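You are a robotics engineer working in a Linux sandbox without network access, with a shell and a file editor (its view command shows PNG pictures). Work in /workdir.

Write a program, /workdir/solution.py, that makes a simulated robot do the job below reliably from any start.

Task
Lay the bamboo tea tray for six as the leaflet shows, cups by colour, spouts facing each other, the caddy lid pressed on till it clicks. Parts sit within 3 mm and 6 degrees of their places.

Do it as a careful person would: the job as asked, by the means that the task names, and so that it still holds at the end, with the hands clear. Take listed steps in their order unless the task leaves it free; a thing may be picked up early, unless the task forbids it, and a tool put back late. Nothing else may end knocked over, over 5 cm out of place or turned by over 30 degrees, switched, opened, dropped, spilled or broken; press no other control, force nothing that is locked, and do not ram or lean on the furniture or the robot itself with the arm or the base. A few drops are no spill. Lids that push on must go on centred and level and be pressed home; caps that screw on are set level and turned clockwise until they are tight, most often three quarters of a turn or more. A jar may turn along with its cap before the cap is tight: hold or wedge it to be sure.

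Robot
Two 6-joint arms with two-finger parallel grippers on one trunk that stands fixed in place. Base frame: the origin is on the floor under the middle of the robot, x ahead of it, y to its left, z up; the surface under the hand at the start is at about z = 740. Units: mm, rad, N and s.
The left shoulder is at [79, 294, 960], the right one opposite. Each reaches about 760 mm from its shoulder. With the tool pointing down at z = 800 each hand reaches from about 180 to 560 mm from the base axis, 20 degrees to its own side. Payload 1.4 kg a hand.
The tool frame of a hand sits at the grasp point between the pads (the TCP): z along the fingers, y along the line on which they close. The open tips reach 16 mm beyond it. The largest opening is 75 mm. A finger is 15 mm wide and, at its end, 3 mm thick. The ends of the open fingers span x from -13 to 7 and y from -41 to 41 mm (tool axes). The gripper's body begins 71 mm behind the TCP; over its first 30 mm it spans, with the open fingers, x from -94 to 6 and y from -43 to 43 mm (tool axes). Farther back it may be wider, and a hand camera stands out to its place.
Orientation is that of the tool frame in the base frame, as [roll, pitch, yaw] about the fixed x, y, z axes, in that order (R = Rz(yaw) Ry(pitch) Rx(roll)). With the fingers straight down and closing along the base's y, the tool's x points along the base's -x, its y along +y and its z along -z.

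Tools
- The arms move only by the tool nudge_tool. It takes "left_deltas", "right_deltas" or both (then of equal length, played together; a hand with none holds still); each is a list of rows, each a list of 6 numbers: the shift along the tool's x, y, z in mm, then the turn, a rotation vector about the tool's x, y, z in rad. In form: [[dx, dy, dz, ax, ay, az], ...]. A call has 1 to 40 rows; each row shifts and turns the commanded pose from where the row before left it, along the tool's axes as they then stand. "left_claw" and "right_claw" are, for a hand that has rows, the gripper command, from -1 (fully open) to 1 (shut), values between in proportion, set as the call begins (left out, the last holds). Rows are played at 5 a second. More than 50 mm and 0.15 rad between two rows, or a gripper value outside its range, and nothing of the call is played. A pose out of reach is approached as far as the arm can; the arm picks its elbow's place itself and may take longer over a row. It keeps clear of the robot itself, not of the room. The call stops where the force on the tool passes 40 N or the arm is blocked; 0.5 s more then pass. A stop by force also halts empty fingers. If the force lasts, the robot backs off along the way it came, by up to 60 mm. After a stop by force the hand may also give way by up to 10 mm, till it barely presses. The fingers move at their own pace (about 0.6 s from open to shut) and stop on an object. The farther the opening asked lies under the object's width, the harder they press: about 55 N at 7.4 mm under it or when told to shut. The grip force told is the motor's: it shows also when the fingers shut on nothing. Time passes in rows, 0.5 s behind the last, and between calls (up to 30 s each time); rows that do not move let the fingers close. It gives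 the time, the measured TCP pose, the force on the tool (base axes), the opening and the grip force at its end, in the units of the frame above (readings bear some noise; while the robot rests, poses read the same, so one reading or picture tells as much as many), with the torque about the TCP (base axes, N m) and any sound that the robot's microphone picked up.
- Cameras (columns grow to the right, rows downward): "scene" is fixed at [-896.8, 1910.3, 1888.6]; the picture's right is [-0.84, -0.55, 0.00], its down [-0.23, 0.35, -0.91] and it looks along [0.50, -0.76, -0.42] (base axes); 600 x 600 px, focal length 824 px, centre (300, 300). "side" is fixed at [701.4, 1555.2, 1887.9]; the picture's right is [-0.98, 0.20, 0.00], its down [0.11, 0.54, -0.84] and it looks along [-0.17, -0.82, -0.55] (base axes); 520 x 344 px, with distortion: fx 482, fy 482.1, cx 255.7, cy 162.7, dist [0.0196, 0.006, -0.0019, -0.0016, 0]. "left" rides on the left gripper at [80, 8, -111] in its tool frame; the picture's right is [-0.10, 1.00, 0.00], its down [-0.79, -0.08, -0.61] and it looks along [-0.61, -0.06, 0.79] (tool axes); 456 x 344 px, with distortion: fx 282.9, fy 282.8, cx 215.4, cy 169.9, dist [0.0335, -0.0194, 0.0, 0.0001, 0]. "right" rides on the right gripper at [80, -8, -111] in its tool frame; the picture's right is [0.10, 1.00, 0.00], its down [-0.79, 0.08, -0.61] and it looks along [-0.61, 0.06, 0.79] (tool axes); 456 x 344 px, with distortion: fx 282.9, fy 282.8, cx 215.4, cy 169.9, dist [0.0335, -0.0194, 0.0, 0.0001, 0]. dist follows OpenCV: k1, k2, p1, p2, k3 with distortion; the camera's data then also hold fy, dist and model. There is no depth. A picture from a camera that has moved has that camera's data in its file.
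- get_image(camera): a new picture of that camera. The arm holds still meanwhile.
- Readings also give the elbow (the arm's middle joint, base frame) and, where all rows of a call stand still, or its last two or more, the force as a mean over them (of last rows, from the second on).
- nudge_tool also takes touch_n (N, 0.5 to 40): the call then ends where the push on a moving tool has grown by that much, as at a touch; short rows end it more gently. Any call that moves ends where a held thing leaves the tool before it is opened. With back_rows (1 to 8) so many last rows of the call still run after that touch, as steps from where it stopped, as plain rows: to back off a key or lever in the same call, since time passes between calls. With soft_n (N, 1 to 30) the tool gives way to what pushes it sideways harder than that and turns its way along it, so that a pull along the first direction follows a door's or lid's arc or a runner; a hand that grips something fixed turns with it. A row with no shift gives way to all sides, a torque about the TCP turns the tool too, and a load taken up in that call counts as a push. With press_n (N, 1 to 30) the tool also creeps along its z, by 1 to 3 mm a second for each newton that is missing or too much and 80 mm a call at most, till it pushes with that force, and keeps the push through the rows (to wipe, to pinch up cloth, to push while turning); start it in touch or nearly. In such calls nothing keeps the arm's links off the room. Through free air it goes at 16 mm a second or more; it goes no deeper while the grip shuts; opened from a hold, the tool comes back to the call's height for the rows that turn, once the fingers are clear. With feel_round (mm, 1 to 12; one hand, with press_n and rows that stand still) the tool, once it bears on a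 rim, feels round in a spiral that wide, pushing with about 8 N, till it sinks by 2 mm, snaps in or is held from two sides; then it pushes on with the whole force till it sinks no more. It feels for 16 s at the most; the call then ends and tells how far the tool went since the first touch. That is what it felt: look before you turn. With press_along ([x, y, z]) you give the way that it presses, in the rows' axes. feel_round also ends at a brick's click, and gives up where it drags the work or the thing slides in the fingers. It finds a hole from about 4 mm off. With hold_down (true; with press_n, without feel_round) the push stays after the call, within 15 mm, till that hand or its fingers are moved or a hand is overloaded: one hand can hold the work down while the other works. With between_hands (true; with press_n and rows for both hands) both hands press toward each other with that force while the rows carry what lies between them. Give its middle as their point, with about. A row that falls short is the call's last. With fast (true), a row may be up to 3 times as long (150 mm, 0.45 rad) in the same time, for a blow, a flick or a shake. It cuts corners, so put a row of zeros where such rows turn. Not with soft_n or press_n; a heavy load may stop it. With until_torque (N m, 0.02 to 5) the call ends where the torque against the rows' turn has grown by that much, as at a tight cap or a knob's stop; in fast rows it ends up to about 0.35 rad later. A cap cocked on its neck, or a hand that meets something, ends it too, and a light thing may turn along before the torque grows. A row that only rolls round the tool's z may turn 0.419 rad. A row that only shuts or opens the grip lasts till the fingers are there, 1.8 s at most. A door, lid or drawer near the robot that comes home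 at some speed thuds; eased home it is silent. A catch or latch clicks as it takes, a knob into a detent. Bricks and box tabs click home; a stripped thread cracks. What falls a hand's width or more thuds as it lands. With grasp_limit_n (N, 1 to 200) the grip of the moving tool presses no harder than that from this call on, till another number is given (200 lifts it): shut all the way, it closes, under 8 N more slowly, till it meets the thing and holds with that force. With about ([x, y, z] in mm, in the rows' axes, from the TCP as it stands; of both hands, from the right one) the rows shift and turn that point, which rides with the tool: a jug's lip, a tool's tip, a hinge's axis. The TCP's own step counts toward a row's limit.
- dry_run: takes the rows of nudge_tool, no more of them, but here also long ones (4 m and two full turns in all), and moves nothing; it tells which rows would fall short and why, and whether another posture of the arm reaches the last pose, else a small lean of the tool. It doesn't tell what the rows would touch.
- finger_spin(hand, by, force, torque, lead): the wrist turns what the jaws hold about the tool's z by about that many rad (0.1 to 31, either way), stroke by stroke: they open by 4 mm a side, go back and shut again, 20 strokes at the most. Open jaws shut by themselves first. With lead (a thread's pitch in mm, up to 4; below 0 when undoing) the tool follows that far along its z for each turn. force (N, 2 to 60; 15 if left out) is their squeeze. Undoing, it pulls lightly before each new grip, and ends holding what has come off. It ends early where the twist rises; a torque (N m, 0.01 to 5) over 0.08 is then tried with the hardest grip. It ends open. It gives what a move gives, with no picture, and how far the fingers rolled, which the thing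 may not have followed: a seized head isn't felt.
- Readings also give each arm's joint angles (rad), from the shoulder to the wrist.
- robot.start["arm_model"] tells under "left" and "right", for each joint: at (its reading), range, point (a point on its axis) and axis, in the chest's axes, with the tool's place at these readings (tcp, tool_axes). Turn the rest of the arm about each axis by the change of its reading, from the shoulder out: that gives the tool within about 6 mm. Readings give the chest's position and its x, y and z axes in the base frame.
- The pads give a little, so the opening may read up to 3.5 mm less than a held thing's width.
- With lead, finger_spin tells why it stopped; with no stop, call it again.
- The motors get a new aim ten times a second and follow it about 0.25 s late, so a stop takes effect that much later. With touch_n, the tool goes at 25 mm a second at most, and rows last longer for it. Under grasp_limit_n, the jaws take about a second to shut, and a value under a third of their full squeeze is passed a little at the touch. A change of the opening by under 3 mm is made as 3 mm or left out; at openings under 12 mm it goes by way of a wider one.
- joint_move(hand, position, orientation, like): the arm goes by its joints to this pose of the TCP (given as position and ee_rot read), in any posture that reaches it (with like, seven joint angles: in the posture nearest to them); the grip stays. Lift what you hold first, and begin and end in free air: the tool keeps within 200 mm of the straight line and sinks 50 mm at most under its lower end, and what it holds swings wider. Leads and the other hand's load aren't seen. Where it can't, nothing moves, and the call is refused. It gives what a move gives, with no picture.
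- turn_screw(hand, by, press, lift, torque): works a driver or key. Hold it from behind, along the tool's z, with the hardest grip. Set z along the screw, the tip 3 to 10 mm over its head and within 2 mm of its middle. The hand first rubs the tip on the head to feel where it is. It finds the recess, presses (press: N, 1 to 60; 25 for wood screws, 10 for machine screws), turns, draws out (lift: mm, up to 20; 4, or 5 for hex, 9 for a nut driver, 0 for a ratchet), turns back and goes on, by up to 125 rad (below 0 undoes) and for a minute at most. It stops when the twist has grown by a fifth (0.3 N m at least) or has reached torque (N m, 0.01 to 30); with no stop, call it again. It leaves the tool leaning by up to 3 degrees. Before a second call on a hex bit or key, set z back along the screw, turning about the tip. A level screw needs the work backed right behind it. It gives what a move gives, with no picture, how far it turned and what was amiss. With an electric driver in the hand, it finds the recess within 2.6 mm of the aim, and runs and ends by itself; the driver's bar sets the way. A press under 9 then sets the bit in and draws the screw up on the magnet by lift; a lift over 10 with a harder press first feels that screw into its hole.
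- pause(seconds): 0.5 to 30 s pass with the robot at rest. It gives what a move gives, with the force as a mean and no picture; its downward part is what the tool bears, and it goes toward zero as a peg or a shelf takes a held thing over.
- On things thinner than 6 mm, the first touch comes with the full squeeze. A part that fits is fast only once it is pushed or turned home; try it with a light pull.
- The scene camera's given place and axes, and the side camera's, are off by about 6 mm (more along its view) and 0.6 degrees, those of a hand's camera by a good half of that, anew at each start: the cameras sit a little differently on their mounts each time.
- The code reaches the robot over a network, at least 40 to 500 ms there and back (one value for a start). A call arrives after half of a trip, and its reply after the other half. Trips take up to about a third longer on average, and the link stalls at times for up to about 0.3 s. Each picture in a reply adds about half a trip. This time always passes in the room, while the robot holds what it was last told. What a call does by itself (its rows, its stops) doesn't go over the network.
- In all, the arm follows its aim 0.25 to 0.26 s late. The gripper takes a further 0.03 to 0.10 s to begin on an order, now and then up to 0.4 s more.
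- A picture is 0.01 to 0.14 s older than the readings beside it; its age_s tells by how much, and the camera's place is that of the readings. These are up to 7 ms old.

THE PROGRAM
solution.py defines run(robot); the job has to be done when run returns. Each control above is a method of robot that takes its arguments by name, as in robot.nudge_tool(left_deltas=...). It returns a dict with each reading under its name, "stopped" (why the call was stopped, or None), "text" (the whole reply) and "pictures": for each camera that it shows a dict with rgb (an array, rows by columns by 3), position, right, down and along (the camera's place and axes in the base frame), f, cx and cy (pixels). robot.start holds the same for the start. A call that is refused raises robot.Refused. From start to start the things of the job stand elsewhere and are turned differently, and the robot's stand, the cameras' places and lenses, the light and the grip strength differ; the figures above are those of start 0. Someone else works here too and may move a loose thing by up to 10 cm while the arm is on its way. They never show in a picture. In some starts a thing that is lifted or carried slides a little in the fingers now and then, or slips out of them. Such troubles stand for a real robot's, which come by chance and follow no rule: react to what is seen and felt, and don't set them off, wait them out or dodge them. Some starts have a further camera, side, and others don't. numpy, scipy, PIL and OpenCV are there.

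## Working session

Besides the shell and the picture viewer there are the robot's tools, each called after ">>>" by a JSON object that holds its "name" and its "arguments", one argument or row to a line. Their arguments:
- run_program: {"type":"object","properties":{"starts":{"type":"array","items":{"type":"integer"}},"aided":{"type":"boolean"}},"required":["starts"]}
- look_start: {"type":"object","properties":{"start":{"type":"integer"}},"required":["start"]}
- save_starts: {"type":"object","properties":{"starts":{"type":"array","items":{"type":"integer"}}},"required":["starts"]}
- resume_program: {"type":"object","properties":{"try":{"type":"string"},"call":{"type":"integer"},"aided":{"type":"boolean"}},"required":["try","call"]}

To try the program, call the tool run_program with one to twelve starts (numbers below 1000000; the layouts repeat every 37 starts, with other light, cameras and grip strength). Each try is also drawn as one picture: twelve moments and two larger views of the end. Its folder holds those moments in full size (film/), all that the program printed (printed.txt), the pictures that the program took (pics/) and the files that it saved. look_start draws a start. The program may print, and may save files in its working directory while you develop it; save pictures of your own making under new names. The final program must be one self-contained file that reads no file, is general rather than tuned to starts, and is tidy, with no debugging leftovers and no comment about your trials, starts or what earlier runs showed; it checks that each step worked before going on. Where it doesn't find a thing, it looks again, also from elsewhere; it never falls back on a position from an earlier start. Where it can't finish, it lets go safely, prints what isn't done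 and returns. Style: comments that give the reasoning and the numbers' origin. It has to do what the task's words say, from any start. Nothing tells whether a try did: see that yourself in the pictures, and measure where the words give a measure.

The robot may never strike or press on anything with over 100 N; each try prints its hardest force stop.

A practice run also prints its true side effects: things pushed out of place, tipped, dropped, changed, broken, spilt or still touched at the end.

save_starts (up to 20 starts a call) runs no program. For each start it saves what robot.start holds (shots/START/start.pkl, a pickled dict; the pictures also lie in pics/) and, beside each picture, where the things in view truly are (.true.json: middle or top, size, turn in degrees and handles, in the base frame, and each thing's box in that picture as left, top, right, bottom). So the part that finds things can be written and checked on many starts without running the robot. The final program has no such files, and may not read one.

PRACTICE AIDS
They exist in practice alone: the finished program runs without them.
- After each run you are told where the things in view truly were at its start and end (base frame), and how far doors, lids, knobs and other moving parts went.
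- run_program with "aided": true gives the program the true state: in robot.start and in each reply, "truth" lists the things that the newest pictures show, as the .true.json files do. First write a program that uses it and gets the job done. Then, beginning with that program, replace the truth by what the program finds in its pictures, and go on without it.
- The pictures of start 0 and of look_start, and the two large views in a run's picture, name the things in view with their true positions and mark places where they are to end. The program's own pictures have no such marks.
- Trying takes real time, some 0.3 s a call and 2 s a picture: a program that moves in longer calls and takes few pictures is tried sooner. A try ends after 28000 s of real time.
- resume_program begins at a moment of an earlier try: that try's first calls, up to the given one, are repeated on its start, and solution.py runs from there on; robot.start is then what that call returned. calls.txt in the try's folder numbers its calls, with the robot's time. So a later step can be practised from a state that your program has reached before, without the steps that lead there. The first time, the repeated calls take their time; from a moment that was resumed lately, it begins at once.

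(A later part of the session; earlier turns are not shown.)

```bash
cd /workdir; cat src/60_room.py src/65_planning.py
```

```text
# ---------------------------------------------------------------------------
# The room: what stands where, and how far a hand keeps from it.
# ---------------------------------------------------------------------------

# Spheres (x, y, z, radius) in the tool frame round the gripper's body, wrist and camera, with some mm to spare.
HAND_BALLS = np.array([(x, y, -86, 19) for x in (-80, -56, -32, -8) for y in (-29, 0, 29)]
                      + [(-44, 0, -135, 56), (-44, 0, -185, 50), (35, 0, -111, 14)]
                      + [(80, y, -111, 23) for y in (-8, 8)], float)
MOTOR_AHEAD, MOTOR_RADIUS = 65.0, 45.0  # a motor stands out from the wrist in the arm's plane, whatever the roll


class Room:
    FAR = 830.0  # no hand reaches a thing beyond this x
    WALL = 18.0  # the wall stands this far beyond the table's right end
    ORGANISER = 60.0  # height of the box at the left
    LEAFLET = 212.0  # half its width; it leans back by 45 degrees
    TRUNK = 30.0  # the robot's own front, above its platform
    ARM_BASES = np.array([(60, 300, 1015, 72), (60, -300, 1015, 72)], float)
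    OTHER_ARM = 290.0  # the parked arm keeps beyond this distance from the middle

    def __init__(self, tray):
        self.tray = tray
        holder = Thing("holder", HOLDER, pose([*Tray.HOLDER, Tray.DECK]), (0.01,) * 6, tray=tray)
        self.things = [tray, holder]
        self.mishaps = []  # (arm, tool's pose, weight) where something has not worked

    def measure(self, pictures):
        """Find the table's edges, the organiser and the leaflet by their colours."""
        pitch = 4.0
        xs, ys = np.arange(100, 960, pitch, np.float32), np.arange(-760, 700, pitch, np.float32)

        def shares(colour):
            tinted, weight = tint_map(pictures, colour, xs, ys, TABLE)
            return np.float32((tinted + 0.0005) / (weight + 0.001))

        grey, wood, bamboo = shares("grey") - 0.5, shares("table"), shares("bamboo")
        middle, beside = (xs > 280) & (xs < 640), ys > self.tray.pose()[1, 3] + 220
        self.right = ys[np.cumsum(grey[middle].sum(0)[ys < -350]).argmax()] + pitch / 2
        self.near = xs[np.cumsum(grey[:, abs(ys) < 350].sum(1)[xs < 400]).argmax()] + pitch / 2
        self.left = ys[beside][np.cumsum((wood - bamboo)[middle].sum(0)[beside]).argmax()]
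        # The leaflet's foot is a white strip with bare table before and beside it.
        grey[(xs < self.near + 40)[:, None] | (ys < self.right + 8)] = -0.5
        grid = np.stack(np.meshgrid(np.arange(-24, 25), np.arange(-64, 65), [0], indexing="ij"), -1)[:, :, 0] * pitch
        trials = []
        for yaw in np.arange(-0.36, 0.37, 0.03):
            x, y, _ = np.abs(grid @ rot([0, 0, yaw]) - [10, 0, 0]).T
            strip = (x < 10) & (y < self.LEAFLET)
            template = np.float32(2 * strip) - ((x < 22) & (y < self.LEAFLET + 30) & ((grid @ rot([0, 0, yaw])).T[0] < 20))
            _, score, _, (column, row) = cv2.minMaxLoc(cv2.matchTemplate(grey, template.T, cv2.TM_CCORR))
            trials.append((score, upright([xs[row + 24], ys[column + 64], TABLE], yaw)))
        self.leaflet = max(trials, key=lambda trial: trial[0])[1]

    def standing(self):
        return [thing for thing in self.things[1:] if not thing.hand]

    def named(self, name):
        return [thing for thing in self.things if thing.name == name]

    def area(self):
        return self.near - 40, self.FAR, self.right - 40, self.left + 40

    def floor_under(self, point):
        return TABLE + Tray.DECK * (self.beside_tray(point) < 0)

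    def top_under(self, point, radius=0.0):
        columns = self.columns()
        under = np.hypot(*(columns[:, :2] - point[:2]).T) < columns[:, 3] + radius
        return columns[under, 2].max(initial=self.floor_under(point))

    def beside_tray(self, points):
        """How far these points are outside the tray's outline; below zero within it."""
        return (np.abs(apply(inverse(self.tray.pose()), points)[..., :2]) - Tray.HALF).max(-1)

    def inland(self, points):
        """How far these points are from the table's edges, the organiser and the leaflet; below zero beyond them."""
        (x, y, _), (behind, across, _) = points.T, apply(inverse(self.leaflet), points).T
        leaflet = np.maximum(-behind, np.abs(across) - self.LEAFLET)
        return np.min([x - self.near, self.FAR - x, y - self.right, self.left - y, leaflet], axis=0).T

    def bears(self, place, margin=0.0):
        """Whether there is table under this pose, or the tray's deck if it is at that height, with a margin."""
        point = place[:3, 3]
        if point[2] > TABLE + Tray.FLOOR / 2:
            return self.beside_tray(point) < -margin
        return min(self.inland(point), self.beside_tray(point)) > margin

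    def holds_up(self, thing):
        """Whether a thing could rest in its pose: over the table, and touching it or something else."""
        there = thing.pose()
        return (self.inland(apply(there, thing.shape.middle)) > 2
                and self.gaps(thing.shape.balls(there), self.columns(but=[thing])).min() < 5)

    def settle(self, thing, there, spread):
        """Note where a thing stands; over the tray it goes along with that."""
        thing.move(there, spread, tray=self.tray if self.beside_tray(apply(there, thing.shape.middle)) < 0 else None)

    def columns(self, but=(), berth=0.0):
        """Upright cylinders (x, y, top, radius) round all that stands about, wider by `berth` for loose things."""
        return np.vstack([self.ARM_BASES] + [thing.shape.columns(thing.pose()) + [0, 0, 0, 0 if thing.tray else berth]
                                             for thing in self.standing() if thing not in but])

    def gaps(self, balls, columns, low=0):
        """Each sphere's distance from all else; the first `low` ones may come right down to the table or the deck."""
        x, y, z, radius = balls.T
        under = z - radius - TABLE
        columns = columns[np.hypot(*(columns[:, :2] - balls[0, :2]).T) < 260]
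        apart = np.hypot(x[:, None] - columns[:, 0], y[:, None] - columns[:, 1]) - radius[:, None] - columns[:, 3]
        things = np.maximum(apart, under[:, None] + TABLE - columns[:, 2]).min(1, initial=np.inf)
        beside_tray = self.beside_tray(balls[:, :3]) - radius
        over_deck = beside_tray + 2 * radius < -Tray.RIM_WIDTH
        may_sink = (np.arange(len(balls)) < low) & (under > np.where(over_deck, Tray.DECK, 0) - 1)
        tray = np.where(may_sink & over_deck, np.inf, np.maximum(beside_tray, under - Tray.RIM))
        behind, across, _ = apply(inverse(self.leaflet), balls[:, :3]).T
        leaflet = np.maximum((z - TABLE - behind) / math.sqrt(2), np.abs(across) - self.LEAFLET) - radius
        robot = np.minimum((np.abs(balls[:, :3]) - PLATFORM).max(1), x - self.TRUNK) - radius
        return np.min([things, tray, leaflet, robot, np.where(may_sink, np.inf, under),
                       y - radius - self.right + self.WALL,
                       np.maximum(self.left - y - radius, under - self.ORGANISER)], axis=0)

    def clearance(self, arm, tool, width, columns, low=False, held=None):
        """How far the hand, with what it holds, keeps from all else; if `low`, the fingers may be at the table."""
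        fingers = finger_balls(round(width))
        balls = np.vstack([fingers, HAND_BALLS])
        balls[:, :3] = apply(tool, balls[:, :3])
        wrist, fingers_way = apply(tool, WRIST_IN_TOOL), tool[:3, 2]
        outward = (wrist - arm.base) * [1, 1, 0]
        ahead = UP * (fingers_way @ outward) - outward * fingers_way[2]
        balls = np.vstack([balls, [*wrist + MOTOR_AHEAD * ahead / np.linalg.norm(ahead), MOTOR_RADIUS]]
                          + ([held.shape.balls(held.pose(tool))] if held else []))
        gaps = self.gaps(balls, columns, len(fingers) if low else 0)
        return np.minimum(gaps, arm.sign * balls[:, 1] - balls[:, 3] + self.OTHER_ARM).min()

    def misgivings(self, arm, tool):
        """The cost of going where this arm has had a mishap, the higher if it is in the same heading."""
        return sum(weight * (2.5 if math.cos(heading_of(tool) - heading_of(other)) > 0.9 else 1)
                   for whose, other, weight in self.mishaps if whose is arm and flat_distance(tool, other) < 60)


@functools.lru_cache
def finger_balls(width):
    return Fingers(width).balls()


# ---------------------------------------------------------------------------
# Planning: which arm holds a part how, so that it can both take it and set it down.
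# ---------------------------------------------------------------------------

# The jaws stay level, so the tilt at which a standing part is taken is the one at which it is set down.
TILTS = np.array([-0.3, -0.15, 0, 0.1, 0.2, 0.3, 0.4, 0.5, 0.6, 0.7, 0.78, 0.86, 0.94, 1.02, 1.1, 1.2])
HEADINGS = np.arange(48) * 2 * math.pi / 48  # counted from the part's own x
PLAY = 7.0  # room between each open finger and the part
HOVER = 45.0  # least height above a grasp from which the part is looked at
APPROACH = 15.0  # height above a seat's mouth at which a part is set straight
SAFE_LEVEL = TABLE + 125  # for the TCP: the tips are above the brush, and so above anything moved unseen
AWKWARD = 4.0  # above this cost, setting the part down on the way is considered
DEAD_END = 100.0  # the cost of a spot from which no way leads on
FALLEN = 0.3  # a part that leans more is taken across its axis and stood up
ON_SIDE, LAYING = 1.55, 15.0  # the lean at which a part is laid on its side, and the cost of having to do that

# `grasp` is the tool's pose for taking the part and `heading` its heading for setting it down:
# in its seat, or else on `spot`, where it may be let go leaning ahead by `lean`.
Move = namedtuple("Move", "cost arm grasp heading spot lean", defaults=(None, None, None, None, 0.0))


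def cheapest(moves):
    return min(moves, key=lambda move: move.cost, default=Move(np.inf))


def opening_for(kind):
    return min(OPENING, kind.width + 2 * PLAY)


def hover_for(kind):
    return max(HOVER, kind.shape.height - kind.tips + 15)


def grasp_pose(kind, there, heading, tilt):
    """The tool's pose for holding a part that stands `there`, with its axis through the middle of the pads."""
    ahead = np.interp(tilt, [-0.3, 0, 0.35], [-4, 1, 7])
    height = 16.6 * math.cos(tilt) + 5 * abs(math.sin(tilt)) - 5  # over the pads' middle, 5 above the fingertips
    middle = apply(there, UP * (kind.tips + 5)) + UP * height
    return tool_pose(middle - [ahead * math.cos(heading), ahead * math.sin(heading), 0], heading, tilt)


def grip_on(part):
    """The tool's pose in the frame of the part that it holds."""
    return inverse(part.pose(np.eye(4)))


def holding(part, there, heading, lean=0.0):
    """The tool's pose that has the held part standing `there`, or tipped ahead by `lean` and resting on that level."""
    grip = grip_on(part)
    tool = upright(there[:3, 3], heading - heading_of(grip)) @ grip
    if lean:
        tool = about(apply(there, part.shape.middle), lean * tool[:3, 1]) @ tool
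        tool = shifted(tool, (there[2, 3] - part.shape.lowest(part.pose(tool))) * UP)
    return tool


def obstacles(room, part, there, with_tubes=True):
    """What the hand has to keep clear of when it holds the part in this pose."""
    columns = room.columns(but=[part])
    # What the part sits in lies right under the fingertips by design.
    columns = columns[np.hypot(*(columns[:, :2] - there[:2, 3]).T) > 8]
    own = part.shape.columns(there)
    return np.vstack([columns, own[own[:, 3] < 7]]) if with_tubes and part.shape.tubes else columns


def sight_past_platform(eye, point):
    """By how much the line of sight to a point passes before the platform's edge."""
    return point[0] + (eye[0] - point[0]) * max(PLATFORM[2] - point[2], 0) / (eye[2] - point[2]) - PLATFORM[0]


def tool_cost(room, arm, tool, kind, columns, depth=0.0):
    """How awkward it is to hold a part from this pose, `depth` down in a seat; infinite if it can't be done."""
    q = arm.joints(inverse(arm.footing()) @ tool)
    spare = min((q - JOINT_LOW).min(), (JOINT_HIGH - q).min())
    if spare < 0.02 or not arm.reaches(shifted(tool, max(hover_for(kind), depth + APPROACH) * UP)):
        return np.inf
    widths = [opening_for(kind)] + [arm.width] * bool(arm.holds)
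    gap = min(room.clearance(arm, tool, width, columns, low=True) for width in widths)
    hidden = max(0, 20 - sight_past_platform(apply(tool, arm.told_mount[:3, 3]) + HOVER * UP, tool[:3, 3]))
    # A tilted camera sees the table badly; a nearly straight elbow and a turned wrist steer badly.
    return (3 * (tilt_of(tool) - 0.1) ** 2 + (hidden / 20) ** 2 + 0.25 * q[5] ** 2 + 0.5 * q[4] ** 2
            + 10 * max(0, 0.45 - spare) ** 2 + 12 / gap ** 1.5 + room.misgivings(arm, tool)) if gap > 1 else np.inf


def grasp_costs(room, arm, part, there, depth=0.0, with_tubes=True):
    """The cost of holding the part `there`, for each tilt and heading."""
    kind, columns, headings = KINDS[part.name], obstacles(room, part, there, with_tubes), HEADINGS + yaw_of(there)
    costs = np.array([[tool_cost(room, arm, grasp_pose(kind, there, heading, tilt), kind, columns, depth)
                       for heading in headings] for tilt in TILTS])
    # The fingers meet a part that leans toward one of them at different heights.
    return costs + 30 * (there[1, 2] * np.cos(headings) - there[0, 2] * np.sin(headings)) ** 2


def held_costs(room, part, there, depth=0.0, lean=0.0):
    """The same for a part that stays in the fingers as it is now, so that only the heading is free."""
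    columns = obstacles(room, part, there, with_tubes=False)
    costs = [tool_cost(room, part.hand, holding(part, there, heading, lean), KINDS[part.name], columns, depth)
             for heading in HEADINGS + yaw_of(there)]
    return np.tile(costs, (len(TILTS), 1))


def best_move(arm, part, pick_costs, put_costs, there):
    """The cheapest pair of grasps for bringing the part `there`; one with a spout is held alike at both ends."""
    if part.shape.tubes:
        i, j = np.unravel_index((pick_costs + put_costs).argmin(), pick_costs.shape)
        k = j
    else:
        i = (pick_costs.min(1) + put_costs.min(1)).argmin()
        j, k = pick_costs[i].argmin(), put_costs[i].argmin()
    grasp = grasp_pose(KINDS[part.name], part.pose(), HEADINGS[j] + yaw_of(part.pose()), TILTS[i])
    return Move(pick_costs[i, j] + put_costs[i, k], arm, grasp, HEADINGS[k] + yaw_of(there))


def free_spots(room, part, on_deck):
    """Bare places on the table, and if asked on the tray's deck, spread out, the roomiest first."""
    tray, columns = room.tray.pose(), room.columns(but=[part])
    grid = [upright([x, y, TABLE]) for x in range(220, 700, 20) for y in range(-420, 421, 20)]
    # The flat stretches of the deck between the recesses.
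    grid += [upright(apply(tray, [x, y, Tray.DECK])) for x in (-46, 46) for y in (-56, 26) if on_deck]
    rooms = [((np.hypot(*(columns[:, :2] - spot[:2, 3]).T) - columns[:, 3]).min(), spot)
             for spot in grid if room.bears(spot, part.shape.radius + 15)]
    spots = []
    for free, spot in sorted(rooms, key=lambda entry: -entry[0]):
        if free > part.shape.extent + 8 and all(flat_distance(spot, other) > 70 for other in spots):
            spots.append(spot)
    return spots


def by_way_of_spot(room, part, spots, pick_costs, put_costs, lean):
    """The first leg of the cheapest way by a spot where the part is set down and taken anew, by either arm.

    The costs are given for each arm. If no way leads on to the seat, any spot that can be reached is named."""
    ways = []
    for spot in spots:
        costs = {arm: grasp_costs(room, arm, part, spot, with_tubes=False) for arm in {*put_costs, *pick_costs}}
        down = {part.hand: held_costs(room, part, spot, lean=lean)} if part.hand else costs
        for turn in range(0, len(HEADINGS), 2) if part.shape.tubes else [0]:
            there = spot @ upright(ORIGIN, HEADINGS[turn])
            first = cheapest(best_move(arm, part, cost, np.roll(down[arm], -turn, axis=1), there)
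                             for arm, cost in pick_costs.items())
            onward = cheapest(best_move(arm, part, np.roll(costs[arm], -turn, axis=1), cost, there)
                              for arm, cost in put_costs.items())
            ways.append(first._replace(cost=first.cost + min(onward.cost, DEAD_END) + 1, spot=there, lean=lean))
    return cheapest(ways)


def leans_for(shape):
    """The leans at which a part may be let go: those from which it rocks back onto its foot, and then on its side."""
    leans, (radii, heights) = np.arange(0, 1.56, 0.02), shape.profile.T
    middles = (np.outer(np.sin(leans), radii) + np.outer(np.cos(leans), shape.middle[2] - heights)).max(1)
    limit = leans[(np.diff(middles, append=0) < 0).argmax()] - 0.14  # it falls over once its middle stops rising
    return [0.0] + [sign * lean for lean in (limit / 3, 2 * limit / 3, limit, ON_SIDE) for sign in (1, -1)]


def height_of(balls, tool):
    return (apply(tool, balls[:, :3])[:, 2] - balls[:, 3]).min()


@functools.cache
def grips_across(name):
    """The tool's poses in a part's frame for holding it across its axis, from any side and at any tilt.

    Each comes with how far the fingertips reach past the axis, and with the cost of standing the part up from it."""
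    kind, grips = KINDS[name], []
    for lower, tilt in itertools.product((0, 10, 20), np.arange(-31, 32) / 10):
        pads = kind.tips + 5 - lower
        if lower and (pads < 15 or abs(2 * np.interp(pads, *kind.shape.outside.T[::-1]) - kind.width) > 5):
            continue
        reach = np.clip(pads - 6, 5, 11)
        grip = tool_pose(pads * UP, 0, tilt) @ pose([2, 0, reach - 16.6])
        for lean in leans_for(kind.shape):
            # Near the table, the gripper's body bounds the tilt one way and the camera the other.
            tipped = about(ORIGIN, [0, lean, 0])
            if -0.92 < tilt - lean < 1.05 and height_of(HAND_BALLS, tipped @ grip) > kind.shape.lowest(tipped) + 2:
                cost = lower / 15 + 3 * (tilt - lean - 0.1) ** 2 + 4 * abs(lean) + LAYING * (abs(lean) == ON_SIDE)
                grips += [(upright(ORIGIN, heading) @ grip, reach, cost) for heading in HEADINGS]
                break
    return grips


def righting_move(room, arms, part, there, limit=np.inf):
    """A grasp for a part that has fallen over, from which the wrist can stand it up; it has to cost under `limit`.

    Where there is none, one is named for laying it down in a better direction."""
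    kind, columns, floor = KINDS[part.name], obstacles(room, part, there), part.shape.lowest(there)
    best = Move(limit)
    for grip, reach, cost in grips_across(part.name):
        # The hand comes straight down, so the jaws' line may slope only by what their play allows.
        _, slope, down = there[2, :3] @ grip[:3, :3]
        if cost < best.cost and abs(slope) < 0.39 and down < -0.5:
            lift = max(0, floor + 1.5 - height_of(finger_balls(round(opening_for(kind))), there @ grip))
            tool, cost = shifted(there @ grip, lift * UP), cost + 12 * slope ** 2 + lift / 3
            for arm in arms if reach - lift > 3 else []:
                best = cheapest([best, Move(cost + tool_cost(room, arm, tool, kind, columns), arm, tool)])
    return best if best.arm else Move(np.inf)


def laying_move(room, arms, part, spots, lean):
    """Where to lay the held part on its side so that it can be stood up from there, if that can be had."""
    best = Move(np.inf)
    moves = [Move(cost, part.hand, None, heading, spot, lean) for spot in spots
             for heading, cost in zip(HEADINGS[::2], held_costs(room, part, spot, lean=lean)[0, ::2]) if cost < np.inf]
    for move in sorted(moves, key=lambda move: move.cost)[:60]:
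        lying = part.pose(holding(part, move.spot, move.heading, lean))
        onward = righting_move(room, arms, part, lying, min(LAYING, best.cost - move.cost))
        best = cheapest([best, move._replace(cost=move.cost + min(onward.cost, DEAD_END))])
    return best


def raised(arm, tool, level):
    """The pose straight above this one at the level, or as near to it as the arm reaches."""
    for rise in np.arange(level - tool[2, 3], 0, -10):
        if arm.reaches(shifted(tool, rise * UP)):
            return shifted(tool, rise * UP)
    return tool


def route(room, arm, goal, width):
    """Joint readings for a way up, across and down to the goal that keeps 20 mm from everything if it can.

    A part is carried no higher than need be, and stays at that level over the goal for a look."""
    start, held, ways = arm.aim(), arm.holds, []
    columns, levels = room.columns(), SAFE_LEVEL + np.array([0, 25, 50])
    if held:
        columns = room.columns(berth=30)
        levels = TABLE + np.array([45, 60, 75, 90, 110, 130, 160]) + start[2, 3] - held.shape.lowest(held.pose(start))
    for level in [0] * (flat_distance(start, goal) < 30) + list(levels):
        ends = raised(arm, start, level), raised(arm, goal, level)
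        first, last = (arm.reading_for(end) for end in ends)
        # An arch of the shoulder lifts the hand and draws it in, away from the wall and the leaflet.
        for arch in (0.0, 0.2, 0.4):
            def at(share):
                lift = arch * math.sin(math.pi * share) * np.array([0, -1, 0, 1, 0, 0])
                return np.clip(first + share * (last - first) + lift, JOINT_LOW - 0.1, JOINT_HIGH + 0.05)

            tools = [arm.tool_at(at(share)) for share in np.linspace(0, 1, 21)]
            gaps = np.array([room.clearance(arm, tool, width, columns, held=held) for tool in tools])
            length = sum(max(np.linalg.norm(b[:3, 3] - a[:3, 3]), 320 * np.linalg.norm(turn_of(a[:3, :3].T @ b[:3, :3])))
                         for a, b in zip(tools, tools[1:]))
            climb = 2 * max(tool[2, 3] for tool in tools) - start[2, 3] - goal[2, 3]
            ways.append(((np.maximum(20 - gaps, 0) ** 2).sum() + 0.05 * length + (0.25 if held else 0.05) * climb,
                         tools, ends, [at(share) for share in paced(length, 38)]))
    _, tools, ends, across = min(ways, key=lambda way: way[0])
    columns = room.columns()
    if min(room.clearance(arm, tool, width, columns, held=held) for tool in tools[1:]) < -5:
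        raise Trouble("there is no free way")
    up = arm.line(start, ends[0], 30) if ends[0] is not start else []
    down = arm.line(ends[1], goal, 30) if ends[1] is not goal and not held else []
    return up + across + down
```

```bash
cd /workdir; cat src/70_watching.py
```

```text
# ---------------------------------------------------------------------------
# Keeping track: the first survey, a look before each step, and the search for what has gone.
# ---------------------------------------------------------------------------

# Views for the left arm (place, heading, tilt, opening), mirrored for the right one. The first show the
# tray from differing postures, the others the table beside it; shut fingers hide other strips than open ones.
SURVEY = [((300, 140, 965), -0.55, 0.05, 75), ((340, -30, 900), -0.25, 0.3, 75), ((440, 130, 920), -1.3, 0.1, 75),
          ((520, 190, 915), 0.9, 0.2, 13), ((480, 290, 920), 0.0, 0.25, 13), ((320, 320, 970), 0.0, 0.05, 13),
          ((310, 190, 960), 1.25, 0.0, 13), ((430, 370, 930), 0.0, 0.1, 75), ((250, 370, 950), 0.0, -0.1, 75)]
# Places whose wide views cover the table, in the order of a round.
ROUND = [(x, y * sign, TABLE) for sign in (1, -1) for x, y in
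         ((300, 200), (300, 420), (480, 440), (650, 400), (620, 200), (450, 220), (450 + 150 * sign, 0))]
# Ways to look at a place, the best first: the hand's tilt, and by what factor it then stands farther off.
OUTLOOKS = (0.2, 1), (0, 1), (0.45, 1.1), (0.55, 1.45), (0.7, 1.8), (-0.25, 1)
CLOSE, WIDE = 260.0, 370.0  # distances of the camera; even from close by the fingertips are above all things
# The arms work lower down than they were calibrated, where their model errs by some mm more.
AT_WORK = Picture.SLACK * [1, 1, 1, 1.5, 1.5, 1.5, 30, 15, 15]
FAILED, STOPPED = 0.8, 8.0  # weights of mishaps: a step that did not work, and a way on which the arm met something


def viewpoints(room, arm, place, distance):
    """Poses from which this hand sees a place from sides well apart, each with a rank (0 is best)."""
    bearing, columns, found = math.atan2(*(place - arm.base)[1::-1]), room.columns(), []
    # The line of sight passes short of the fingertips, or of what they hold.
    slant, distance = (0.24, distance + 60) if arm.holds else (0.44, distance)
    eye = distance * np.array([math.sin(slant), 0, -math.cos(slant)])
    for turn in (0, 0.8, -0.8, 0.4, -0.4, 1.2, -1.2, 1.6, -1.6):
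        for rank, (tilt, farther) in enumerate(OUTLOOKS):
            frame = tool_pose(place, bearing + turn, tilt)
            tool = frame @ pose(farther * eye - arm.told_mount[:3, 3])
            if (all(abs(wrap(heading_of(tool) - heading_of(other))) > 0.6 for _, other in found)
                    and sight_past_platform(apply(frame, eye), place) > 5 and arm.reaches(tool)
                    and room.misgivings(arm, tool) < STOPPED
                    and room.clearance(arm, tool, OPENING, columns, held=arm.holds) > 15):
                found.append((rank + 2 * bool(arm.holds), tool))
    return found


def take_bearings(picture, landmarks, scene):
    """Fit the hand's pose to things that are known, searching farther afield if they don't bear it out at first."""
    slack, start = picture.slack, picture.slack.value
    best = (0.0, start)
    for reaches in (COARSE[1:], (24, 20) + COARSE):
        slack.value = start.copy()
        fit([picture], landmarks, [slack], reaches, scene)
        found, total = np.sum([(0, 1)] + [support([picture], thing, scene) for thing in landmarks], axis=0)
        # The arm errs by under 9 mm; if it seems to be more, a thing has moved.
        if math.dist(picture.tool()[:3, 3], picture.arm.tool()[:3, 3]) < 9 and found / total > 1.1 * best[0]:
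            best = (found / total, slack.value)
        if best[0] > 0.55:
            break
    slack.value = best[1]


class Watcher:
    """Knows where everything is, and moves the hands about among it."""

    def __init__(self, robot):
        self.robot, self.arms = robot, [Arm(robot, "left"), Arm(robot, "right")]
        self.room = None
        self.lost = []  # parts that have gone and are yet to be searched for: their names and last places

    def picture(self, arm):
        """A stretched arm may still creep on after a move; the picture is then taken again."""
        eye = apply(arm.reading, arm.told_eye)
        for _ in range(4):
            data = self.robot.get_image(camera=arm.name)["pictures"][arm.name]
            if math.dist(data["position"], eye) < 1.3:
                break
            eye = data["position"]
            arm.take_reading(self.robot.pause(seconds=0.5), arm.q[0])
        return Picture(arm, data)

    def survey(self):
        """Calibrate both arms and find the tray and the parts; False if the pictures don't agree."""
        self.room, pictures, trays = None, [], []
        views = {arm: [self.picture(arm)] for arm in self.arms}
        self.arms[1].glide(self.arms[1].park)
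        for arm in self.arms:
            for (x, y, z), heading, tilt, width in SURVEY:
                arm.glide(tool_pose([x, y * arm.sign, z], heading * arm.sign, tilt), claw=claw_for(width))
                views[arm].append(self.picture(arm))
            arm.glide(arm.park)
            calibrate_mount(arm, views[arm])
            trays.append(calibrate_joints(arm, views[arm]))
            pictures += views[arm]
        if any(seen is None for seen in trays) or flat_distance(*trays) > 25:
            return False
        # Each arm's errors are bent until it sees the tray midway between the two findings.
        common = upright((trays[0][:3, 3] + trays[1][:3, 3]) / 2, yaw_of(blend(*trays, 0.5)))
        tray = Thing("tray", Tray())
        for arm, seen in zip(self.arms, trays):
            tray.put(seen, (0.1, 0.1, 0.1, 0.0005, 0.0005, 0.0005))
            offset = inverse(seen) @ common
            tray.error.mean = np.concatenate([offset[:3, 3], turn_of(offset[:3, :3])])
            fit(views[arm], [tray], [tray.error, arm.joint_error] + [one.slack for one in views[arm]], (6, 6, 4, 3))
            calibrate_colour(arm, views[arm], tray)
        tray.put(common, TRAY_SPREAD)
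        self.room = Room(tray)
        self.adjust(pictures, FINE)
        # A tray that was moved meanwhile leaves some pictures at odds with the rest.
        if any(total > 100 and found < PRESENT * total for found, total in (support([one], tray) for one in pictures)):
            return False
        self.room.measure(pictures)
        for _ in range(2):
            if self.find_missing(pictures):
                self.adjust(pictures, COARSE[2:])
        for thing in self.room.things:
            if not thing.tray:
                thing.put(thing.pose(), TRAY_SEEN if thing is tray else SEEN)
        self.lost = [(name, None) for name, count in self.missing().items() for _ in range(count)]
        return True

    def adjust(self, pictures, reaches):
        """Fit all things and both arms' errors to all pictures at once."""
        things = self.room.things
        unknowns = [thing.error for thing in things] + [picture.slack for picture in pictures]
        unknowns += [error for arm in self.arms for error in (arm.joint_error, arm.mount_error)]
        fit(pictures, things, unknowns, reaches, things, fingers=True)

    def missing(self):
        counts = {name: kind.count - len(self.room.named(name)) for name, kind in KINDS.items()}
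        return {name: count for name, count in counts.items() if count}

    def brush_places(self):
        """Little of the brush differs from the table in colour, so it is looked for in its stand first."""
        return [shifted(stand.pose(), 5 * UP) for stand in self.room.named("brush stand") if "brush" in self.missing()]

    def find_missing(self, pictures):
        """Add the missing parts that these pictures show standing on the table, and return them."""
        room, known = self.room, len(self.room.things)
        wanted = {name: count for name, count in self.missing().items() if name != "brush"}
        room.things += find_parts(pictures, wanted, room) if wanted else []
        for place in self.brush_places():
            brush = Thing("brush", BRUSH, place, (1.5, 1.5, 0.5, 0.04, 0.04, 0.1))
            views = best_views(pictures, brush, room.things)
            fit(views, [brush], [brush.error], FINE, room.things)
            if borne_out(views, brush, room.things) > 0.3:
                room.things.append(brush)
        return room.things[known:]

    def look(self, arm, focus=None, judging=True):
        """Take a picture and bring up to date where the hand is, how it holds its part, and all in view.

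        Only the `focus` is followed if it has moved by more than a few mm. Other things are
        then put in doubt, unless not `judging` because an unknown thing may be hiding them."""
        picture, scene, tray, held = self.picture(arm), self.room.things, self.room.tray, arm.holds
        slack, verdicts = picture.slack, {}
        slack.value, slack.spread = arm.local_error.copy(), AT_WORK
        if held:
            verdicts[held] = borne_out([picture], held, scene) > SURE or refit_held(picture, held, scene)
        in_view = [thing for thing in scene if not thing.hand and len(picture.outline(thing, scene)[0]) >= 12]
        take_bearings(picture, in_view, scene)
        if focus:
            spread = np.maximum(focus.error.spread, ON_TABLE if lean_of(focus.pose()) < FALLEN else 0)
            verdicts[focus] = refit([picture], focus, scene, spread, [pose()] + [pose(6 * way) for way in circle(4)])
        in_view = [thing for thing in in_view + [held] if thing and verdicts.get(thing, True)]
        before = {thing: thing.error.value.copy() for thing in in_view}
        fit([picture], in_view, [slack] + [thing.error for thing in in_view], FINE, scene)
        arm.local_error = slack.value
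        for thing in in_view:
            found, total = support([picture], thing, scene)
            judged = judging and thing.name in KINDS and math.dist(picture.camera()[:3, 3], thing.pose()[:3, 3]) < 400
            if found < ABSENT * total:
                thing.error.value = before[thing]
            if ((judged or thing is tray) and thing.false_alarms < 3
                    and total >= 40 and not ABSENT * total < found < PRESENT * total):
                verdicts.setdefault(thing, found > PRESENT * total)
        tray.doubted = not verdicts.pop(tray, not tray.doubted)
        for thing, there in verdicts.items():
            if not (thing.tray and tray.doubted):
                thing.doubted = not there
        return picture

    def check(self, arm, focus=None, base=None):
        """Look, and break off the step if something is not where it was.

        With a part in the hand, only that part, the tray and the `base` that it is to go on matter."""
        self.look(arm, focus)
        if arm.holds and arm.holds.doubted:
            arm.grip(0)
            self.went(arm, True)
        for thing in (arm.holds, self.room.tray, base) if arm.holds else self.room.things:
            if thing and thing.doubted:
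                raise Trouble("the " + thing.name + " is not where it was")

    def travel(self, arm, goal, width=None):
        """Park the other arm and move this one to a pose, setting the opening of its empty fingers."""
        for other in self.arms:
            if other is not arm and flat_distance(other.tool(), other.park) > 25:
                self.drive(other, other.park)
        self.drive(arm, goal, width)

    def drive(self, arm, goal, width=None):
        if flat_distance(arm.tool(), goal) > 60:
            arm.local_error = np.zeros(9)  # it held for the old posture only
        options = {} if width is None or arm.holds else {"claw": claw_for(width)}
        width = max(arm.width, width) if options else arm.width
        self.went(arm, arm.steer(route(self.room, arm, goal, width), **options), goal)

    def went(self, arm, completed, goal=None):
        """Check a move: that the part is still in the fingers, and that nothing stopped the arm."""
        part = arm.holds
        if part and not completed:
            arm.grip(0)  # gives empty fingers the time to shut
        if part and arm.width < KINDS[part.name].width / 3:
            there = part.pose()
            fall = max(part.shape.lowest(there) - self.room.top_under(there[:3, 3]), 0)
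            self.room.settle(part, shifted(there, -fall * UP), LET_GO)
            arm.holds, part.doubted = None, True
            raise Trouble("the " + part.name + " slipped out of the fingers")
        if not completed:
            self.room.mishaps.append((arm, arm.tool() if goal is None else goal, STOPPED))
            raise Trouble("the " + arm.name + " arm was stopped")

    def views_of(self, place, distance, count=1, judging=True):
        """Look at a place from up to so many sides, with the hand that sees it best."""
        place = np.maximum(place, [-np.inf, -np.inf, TABLE + 25])
        options = {arm: viewpoints(self.room, arm, place, distance)[:count] for arm in self.arms}
        arm = max(self.arms, key=lambda arm: (sum(10 - rank for rank, _ in options[arm]), arm.sign * place[1]))
        pictures = []
        for _, tool in options[arm]:
            with contextlib.suppress(Trouble):  # a view that can't be reached is done without
                self.travel(arm, tool, OPENING)
                pictures.append(self.look(arm, judging=judging))
        return pictures

    def relocate_tray(self):
        """Find the tray anew; what lies on it has gone along."""
        tray, before = self.room.tray, self.room.tray.pose()
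        for offset in np.vstack([ORIGIN, 80 * circle(4)]):
            for picture in self.views_of(before[:3, 3] + offset, WIDE):
                picture.slack.value, picture.arm.local_error = np.zeros(9), np.zeros(9)
                guesses = [pose()] + [inverse(tray.pose()) @ guess for guess in tray_guesses(picture, 3)]
                if refit([picture], tray, self.room.things, TRAY_SPREAD, guesses):
                    tray.false_alarms += flat_distance(before, tray.pose()) < 5
                    tray.doubted = False
                    return
        raise Trouble("the tray can't be found")

    def examine(self, part, follow=True):
        """Look at a part from three sides and note how it stands or lies; False if it isn't there."""
        room, known, before = self.room, self.room.things, part.pose()
        room.things = [thing for thing in known if thing is not part]
        pictures = self.views_of(apply(before, part.shape.middle), CLOSE, 3, judging=False)
        if room.tray.doubted:
            room.things = known
            raise Trouble("the tray is not where it was")
        evidence = locate(pictures, part, room) if pictures else 0.0
        there, spread = part.pose(), LYING
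        moved = math.dist(there[:3, 3], before[:3, 3])
        # The leaflet's print can mimic over half of an outline, so a new place needs more evidence.
        if (evidence < (PRESENT if part in known and moved < 8 else 0.63)
                or any(math.dist(other.pose()[:3, 3], there[:3, 3]) < 8 for other in room.named(part.name))):
            return False
        if follow and math.dist(apply(there, part.shape.middle), apply(before, part.shape.middle)) > 25:
            return self.examine(part, False)  # it was seen only from the side of the pictures
        for level in (TABLE, TABLE + Tray.FLOOR, TABLE + Tray.DECK):
            if abs(there[2, 3] - level) < 2.9 and lean_of(there) * part.shape.ball < 2.5:
                there, spread = upright([*apply(there, part.shape.middle)[:2], level], yaw_of(there)), SEEN
        room.settle(part, there, spread)
        room.things.append(part)
        part.doubted = False
        part.false_alarms += moved < 3
        return True

    def search(self, name, last_place=None):
        """Look for a missing part, round its last place first and then all over the table; True if it is found."""
        room, kind, pictures, tried = self.room, KINDS[name], [], []
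        if name == "brush":
            for stand in room.named("brush stand"):  # it may have been moved along with that
                place = stand.pose()[:3, 3]
                if not self.examine(stand):
                    self.search(stand.name, place)
            if any(self.examine(Thing(name, BRUSH, place, LET_GO)) for place in self.brush_places()):
                return True
        places = ROUND if last_place is None else [*last_place + 90 * circle(4), *ROUND]
        for number, place in enumerate(places, 1):
            pictures += self.views_of(place, WIDE)
            for score, point in sightings(pictures, name, room, room.area())[:5] if pictures else []:
                # Faint traces of the colour are followed up only when nothing better has turned up.
                if (score > 0.3 or number == len(places)) and all(math.dist(point[:2], one) > 30 for one in tried):
                    tried.append(point[:2])
                    if self.examine(Thing(name, kind.shape, resting_poses(kind, point, room)[0], LET_GO)):
                        return True
        return False

    def clear_doubts(self):
        """Find out about all that is in doubt, from the bottom up, and then search for what has gone."""
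        room = self.room
        for _ in range(30):
            doubted = [thing for thing in room.standing() if thing.doubted]
            if room.tray.doubted:
                self.relocate_tray()
            elif doubted:
                part = min(doubted, key=lambda thing: thing.pose()[2, 3])
                last_place = part.pose()[:3, 3]
                if not self.examine(part):
                    self.lost.append((part.name, last_place))
            elif self.lost:
                if self.lost[-1][0] in self.missing():
                    self.search(*self.lost[-1])
                self.lost.pop()
            else:
                return
```

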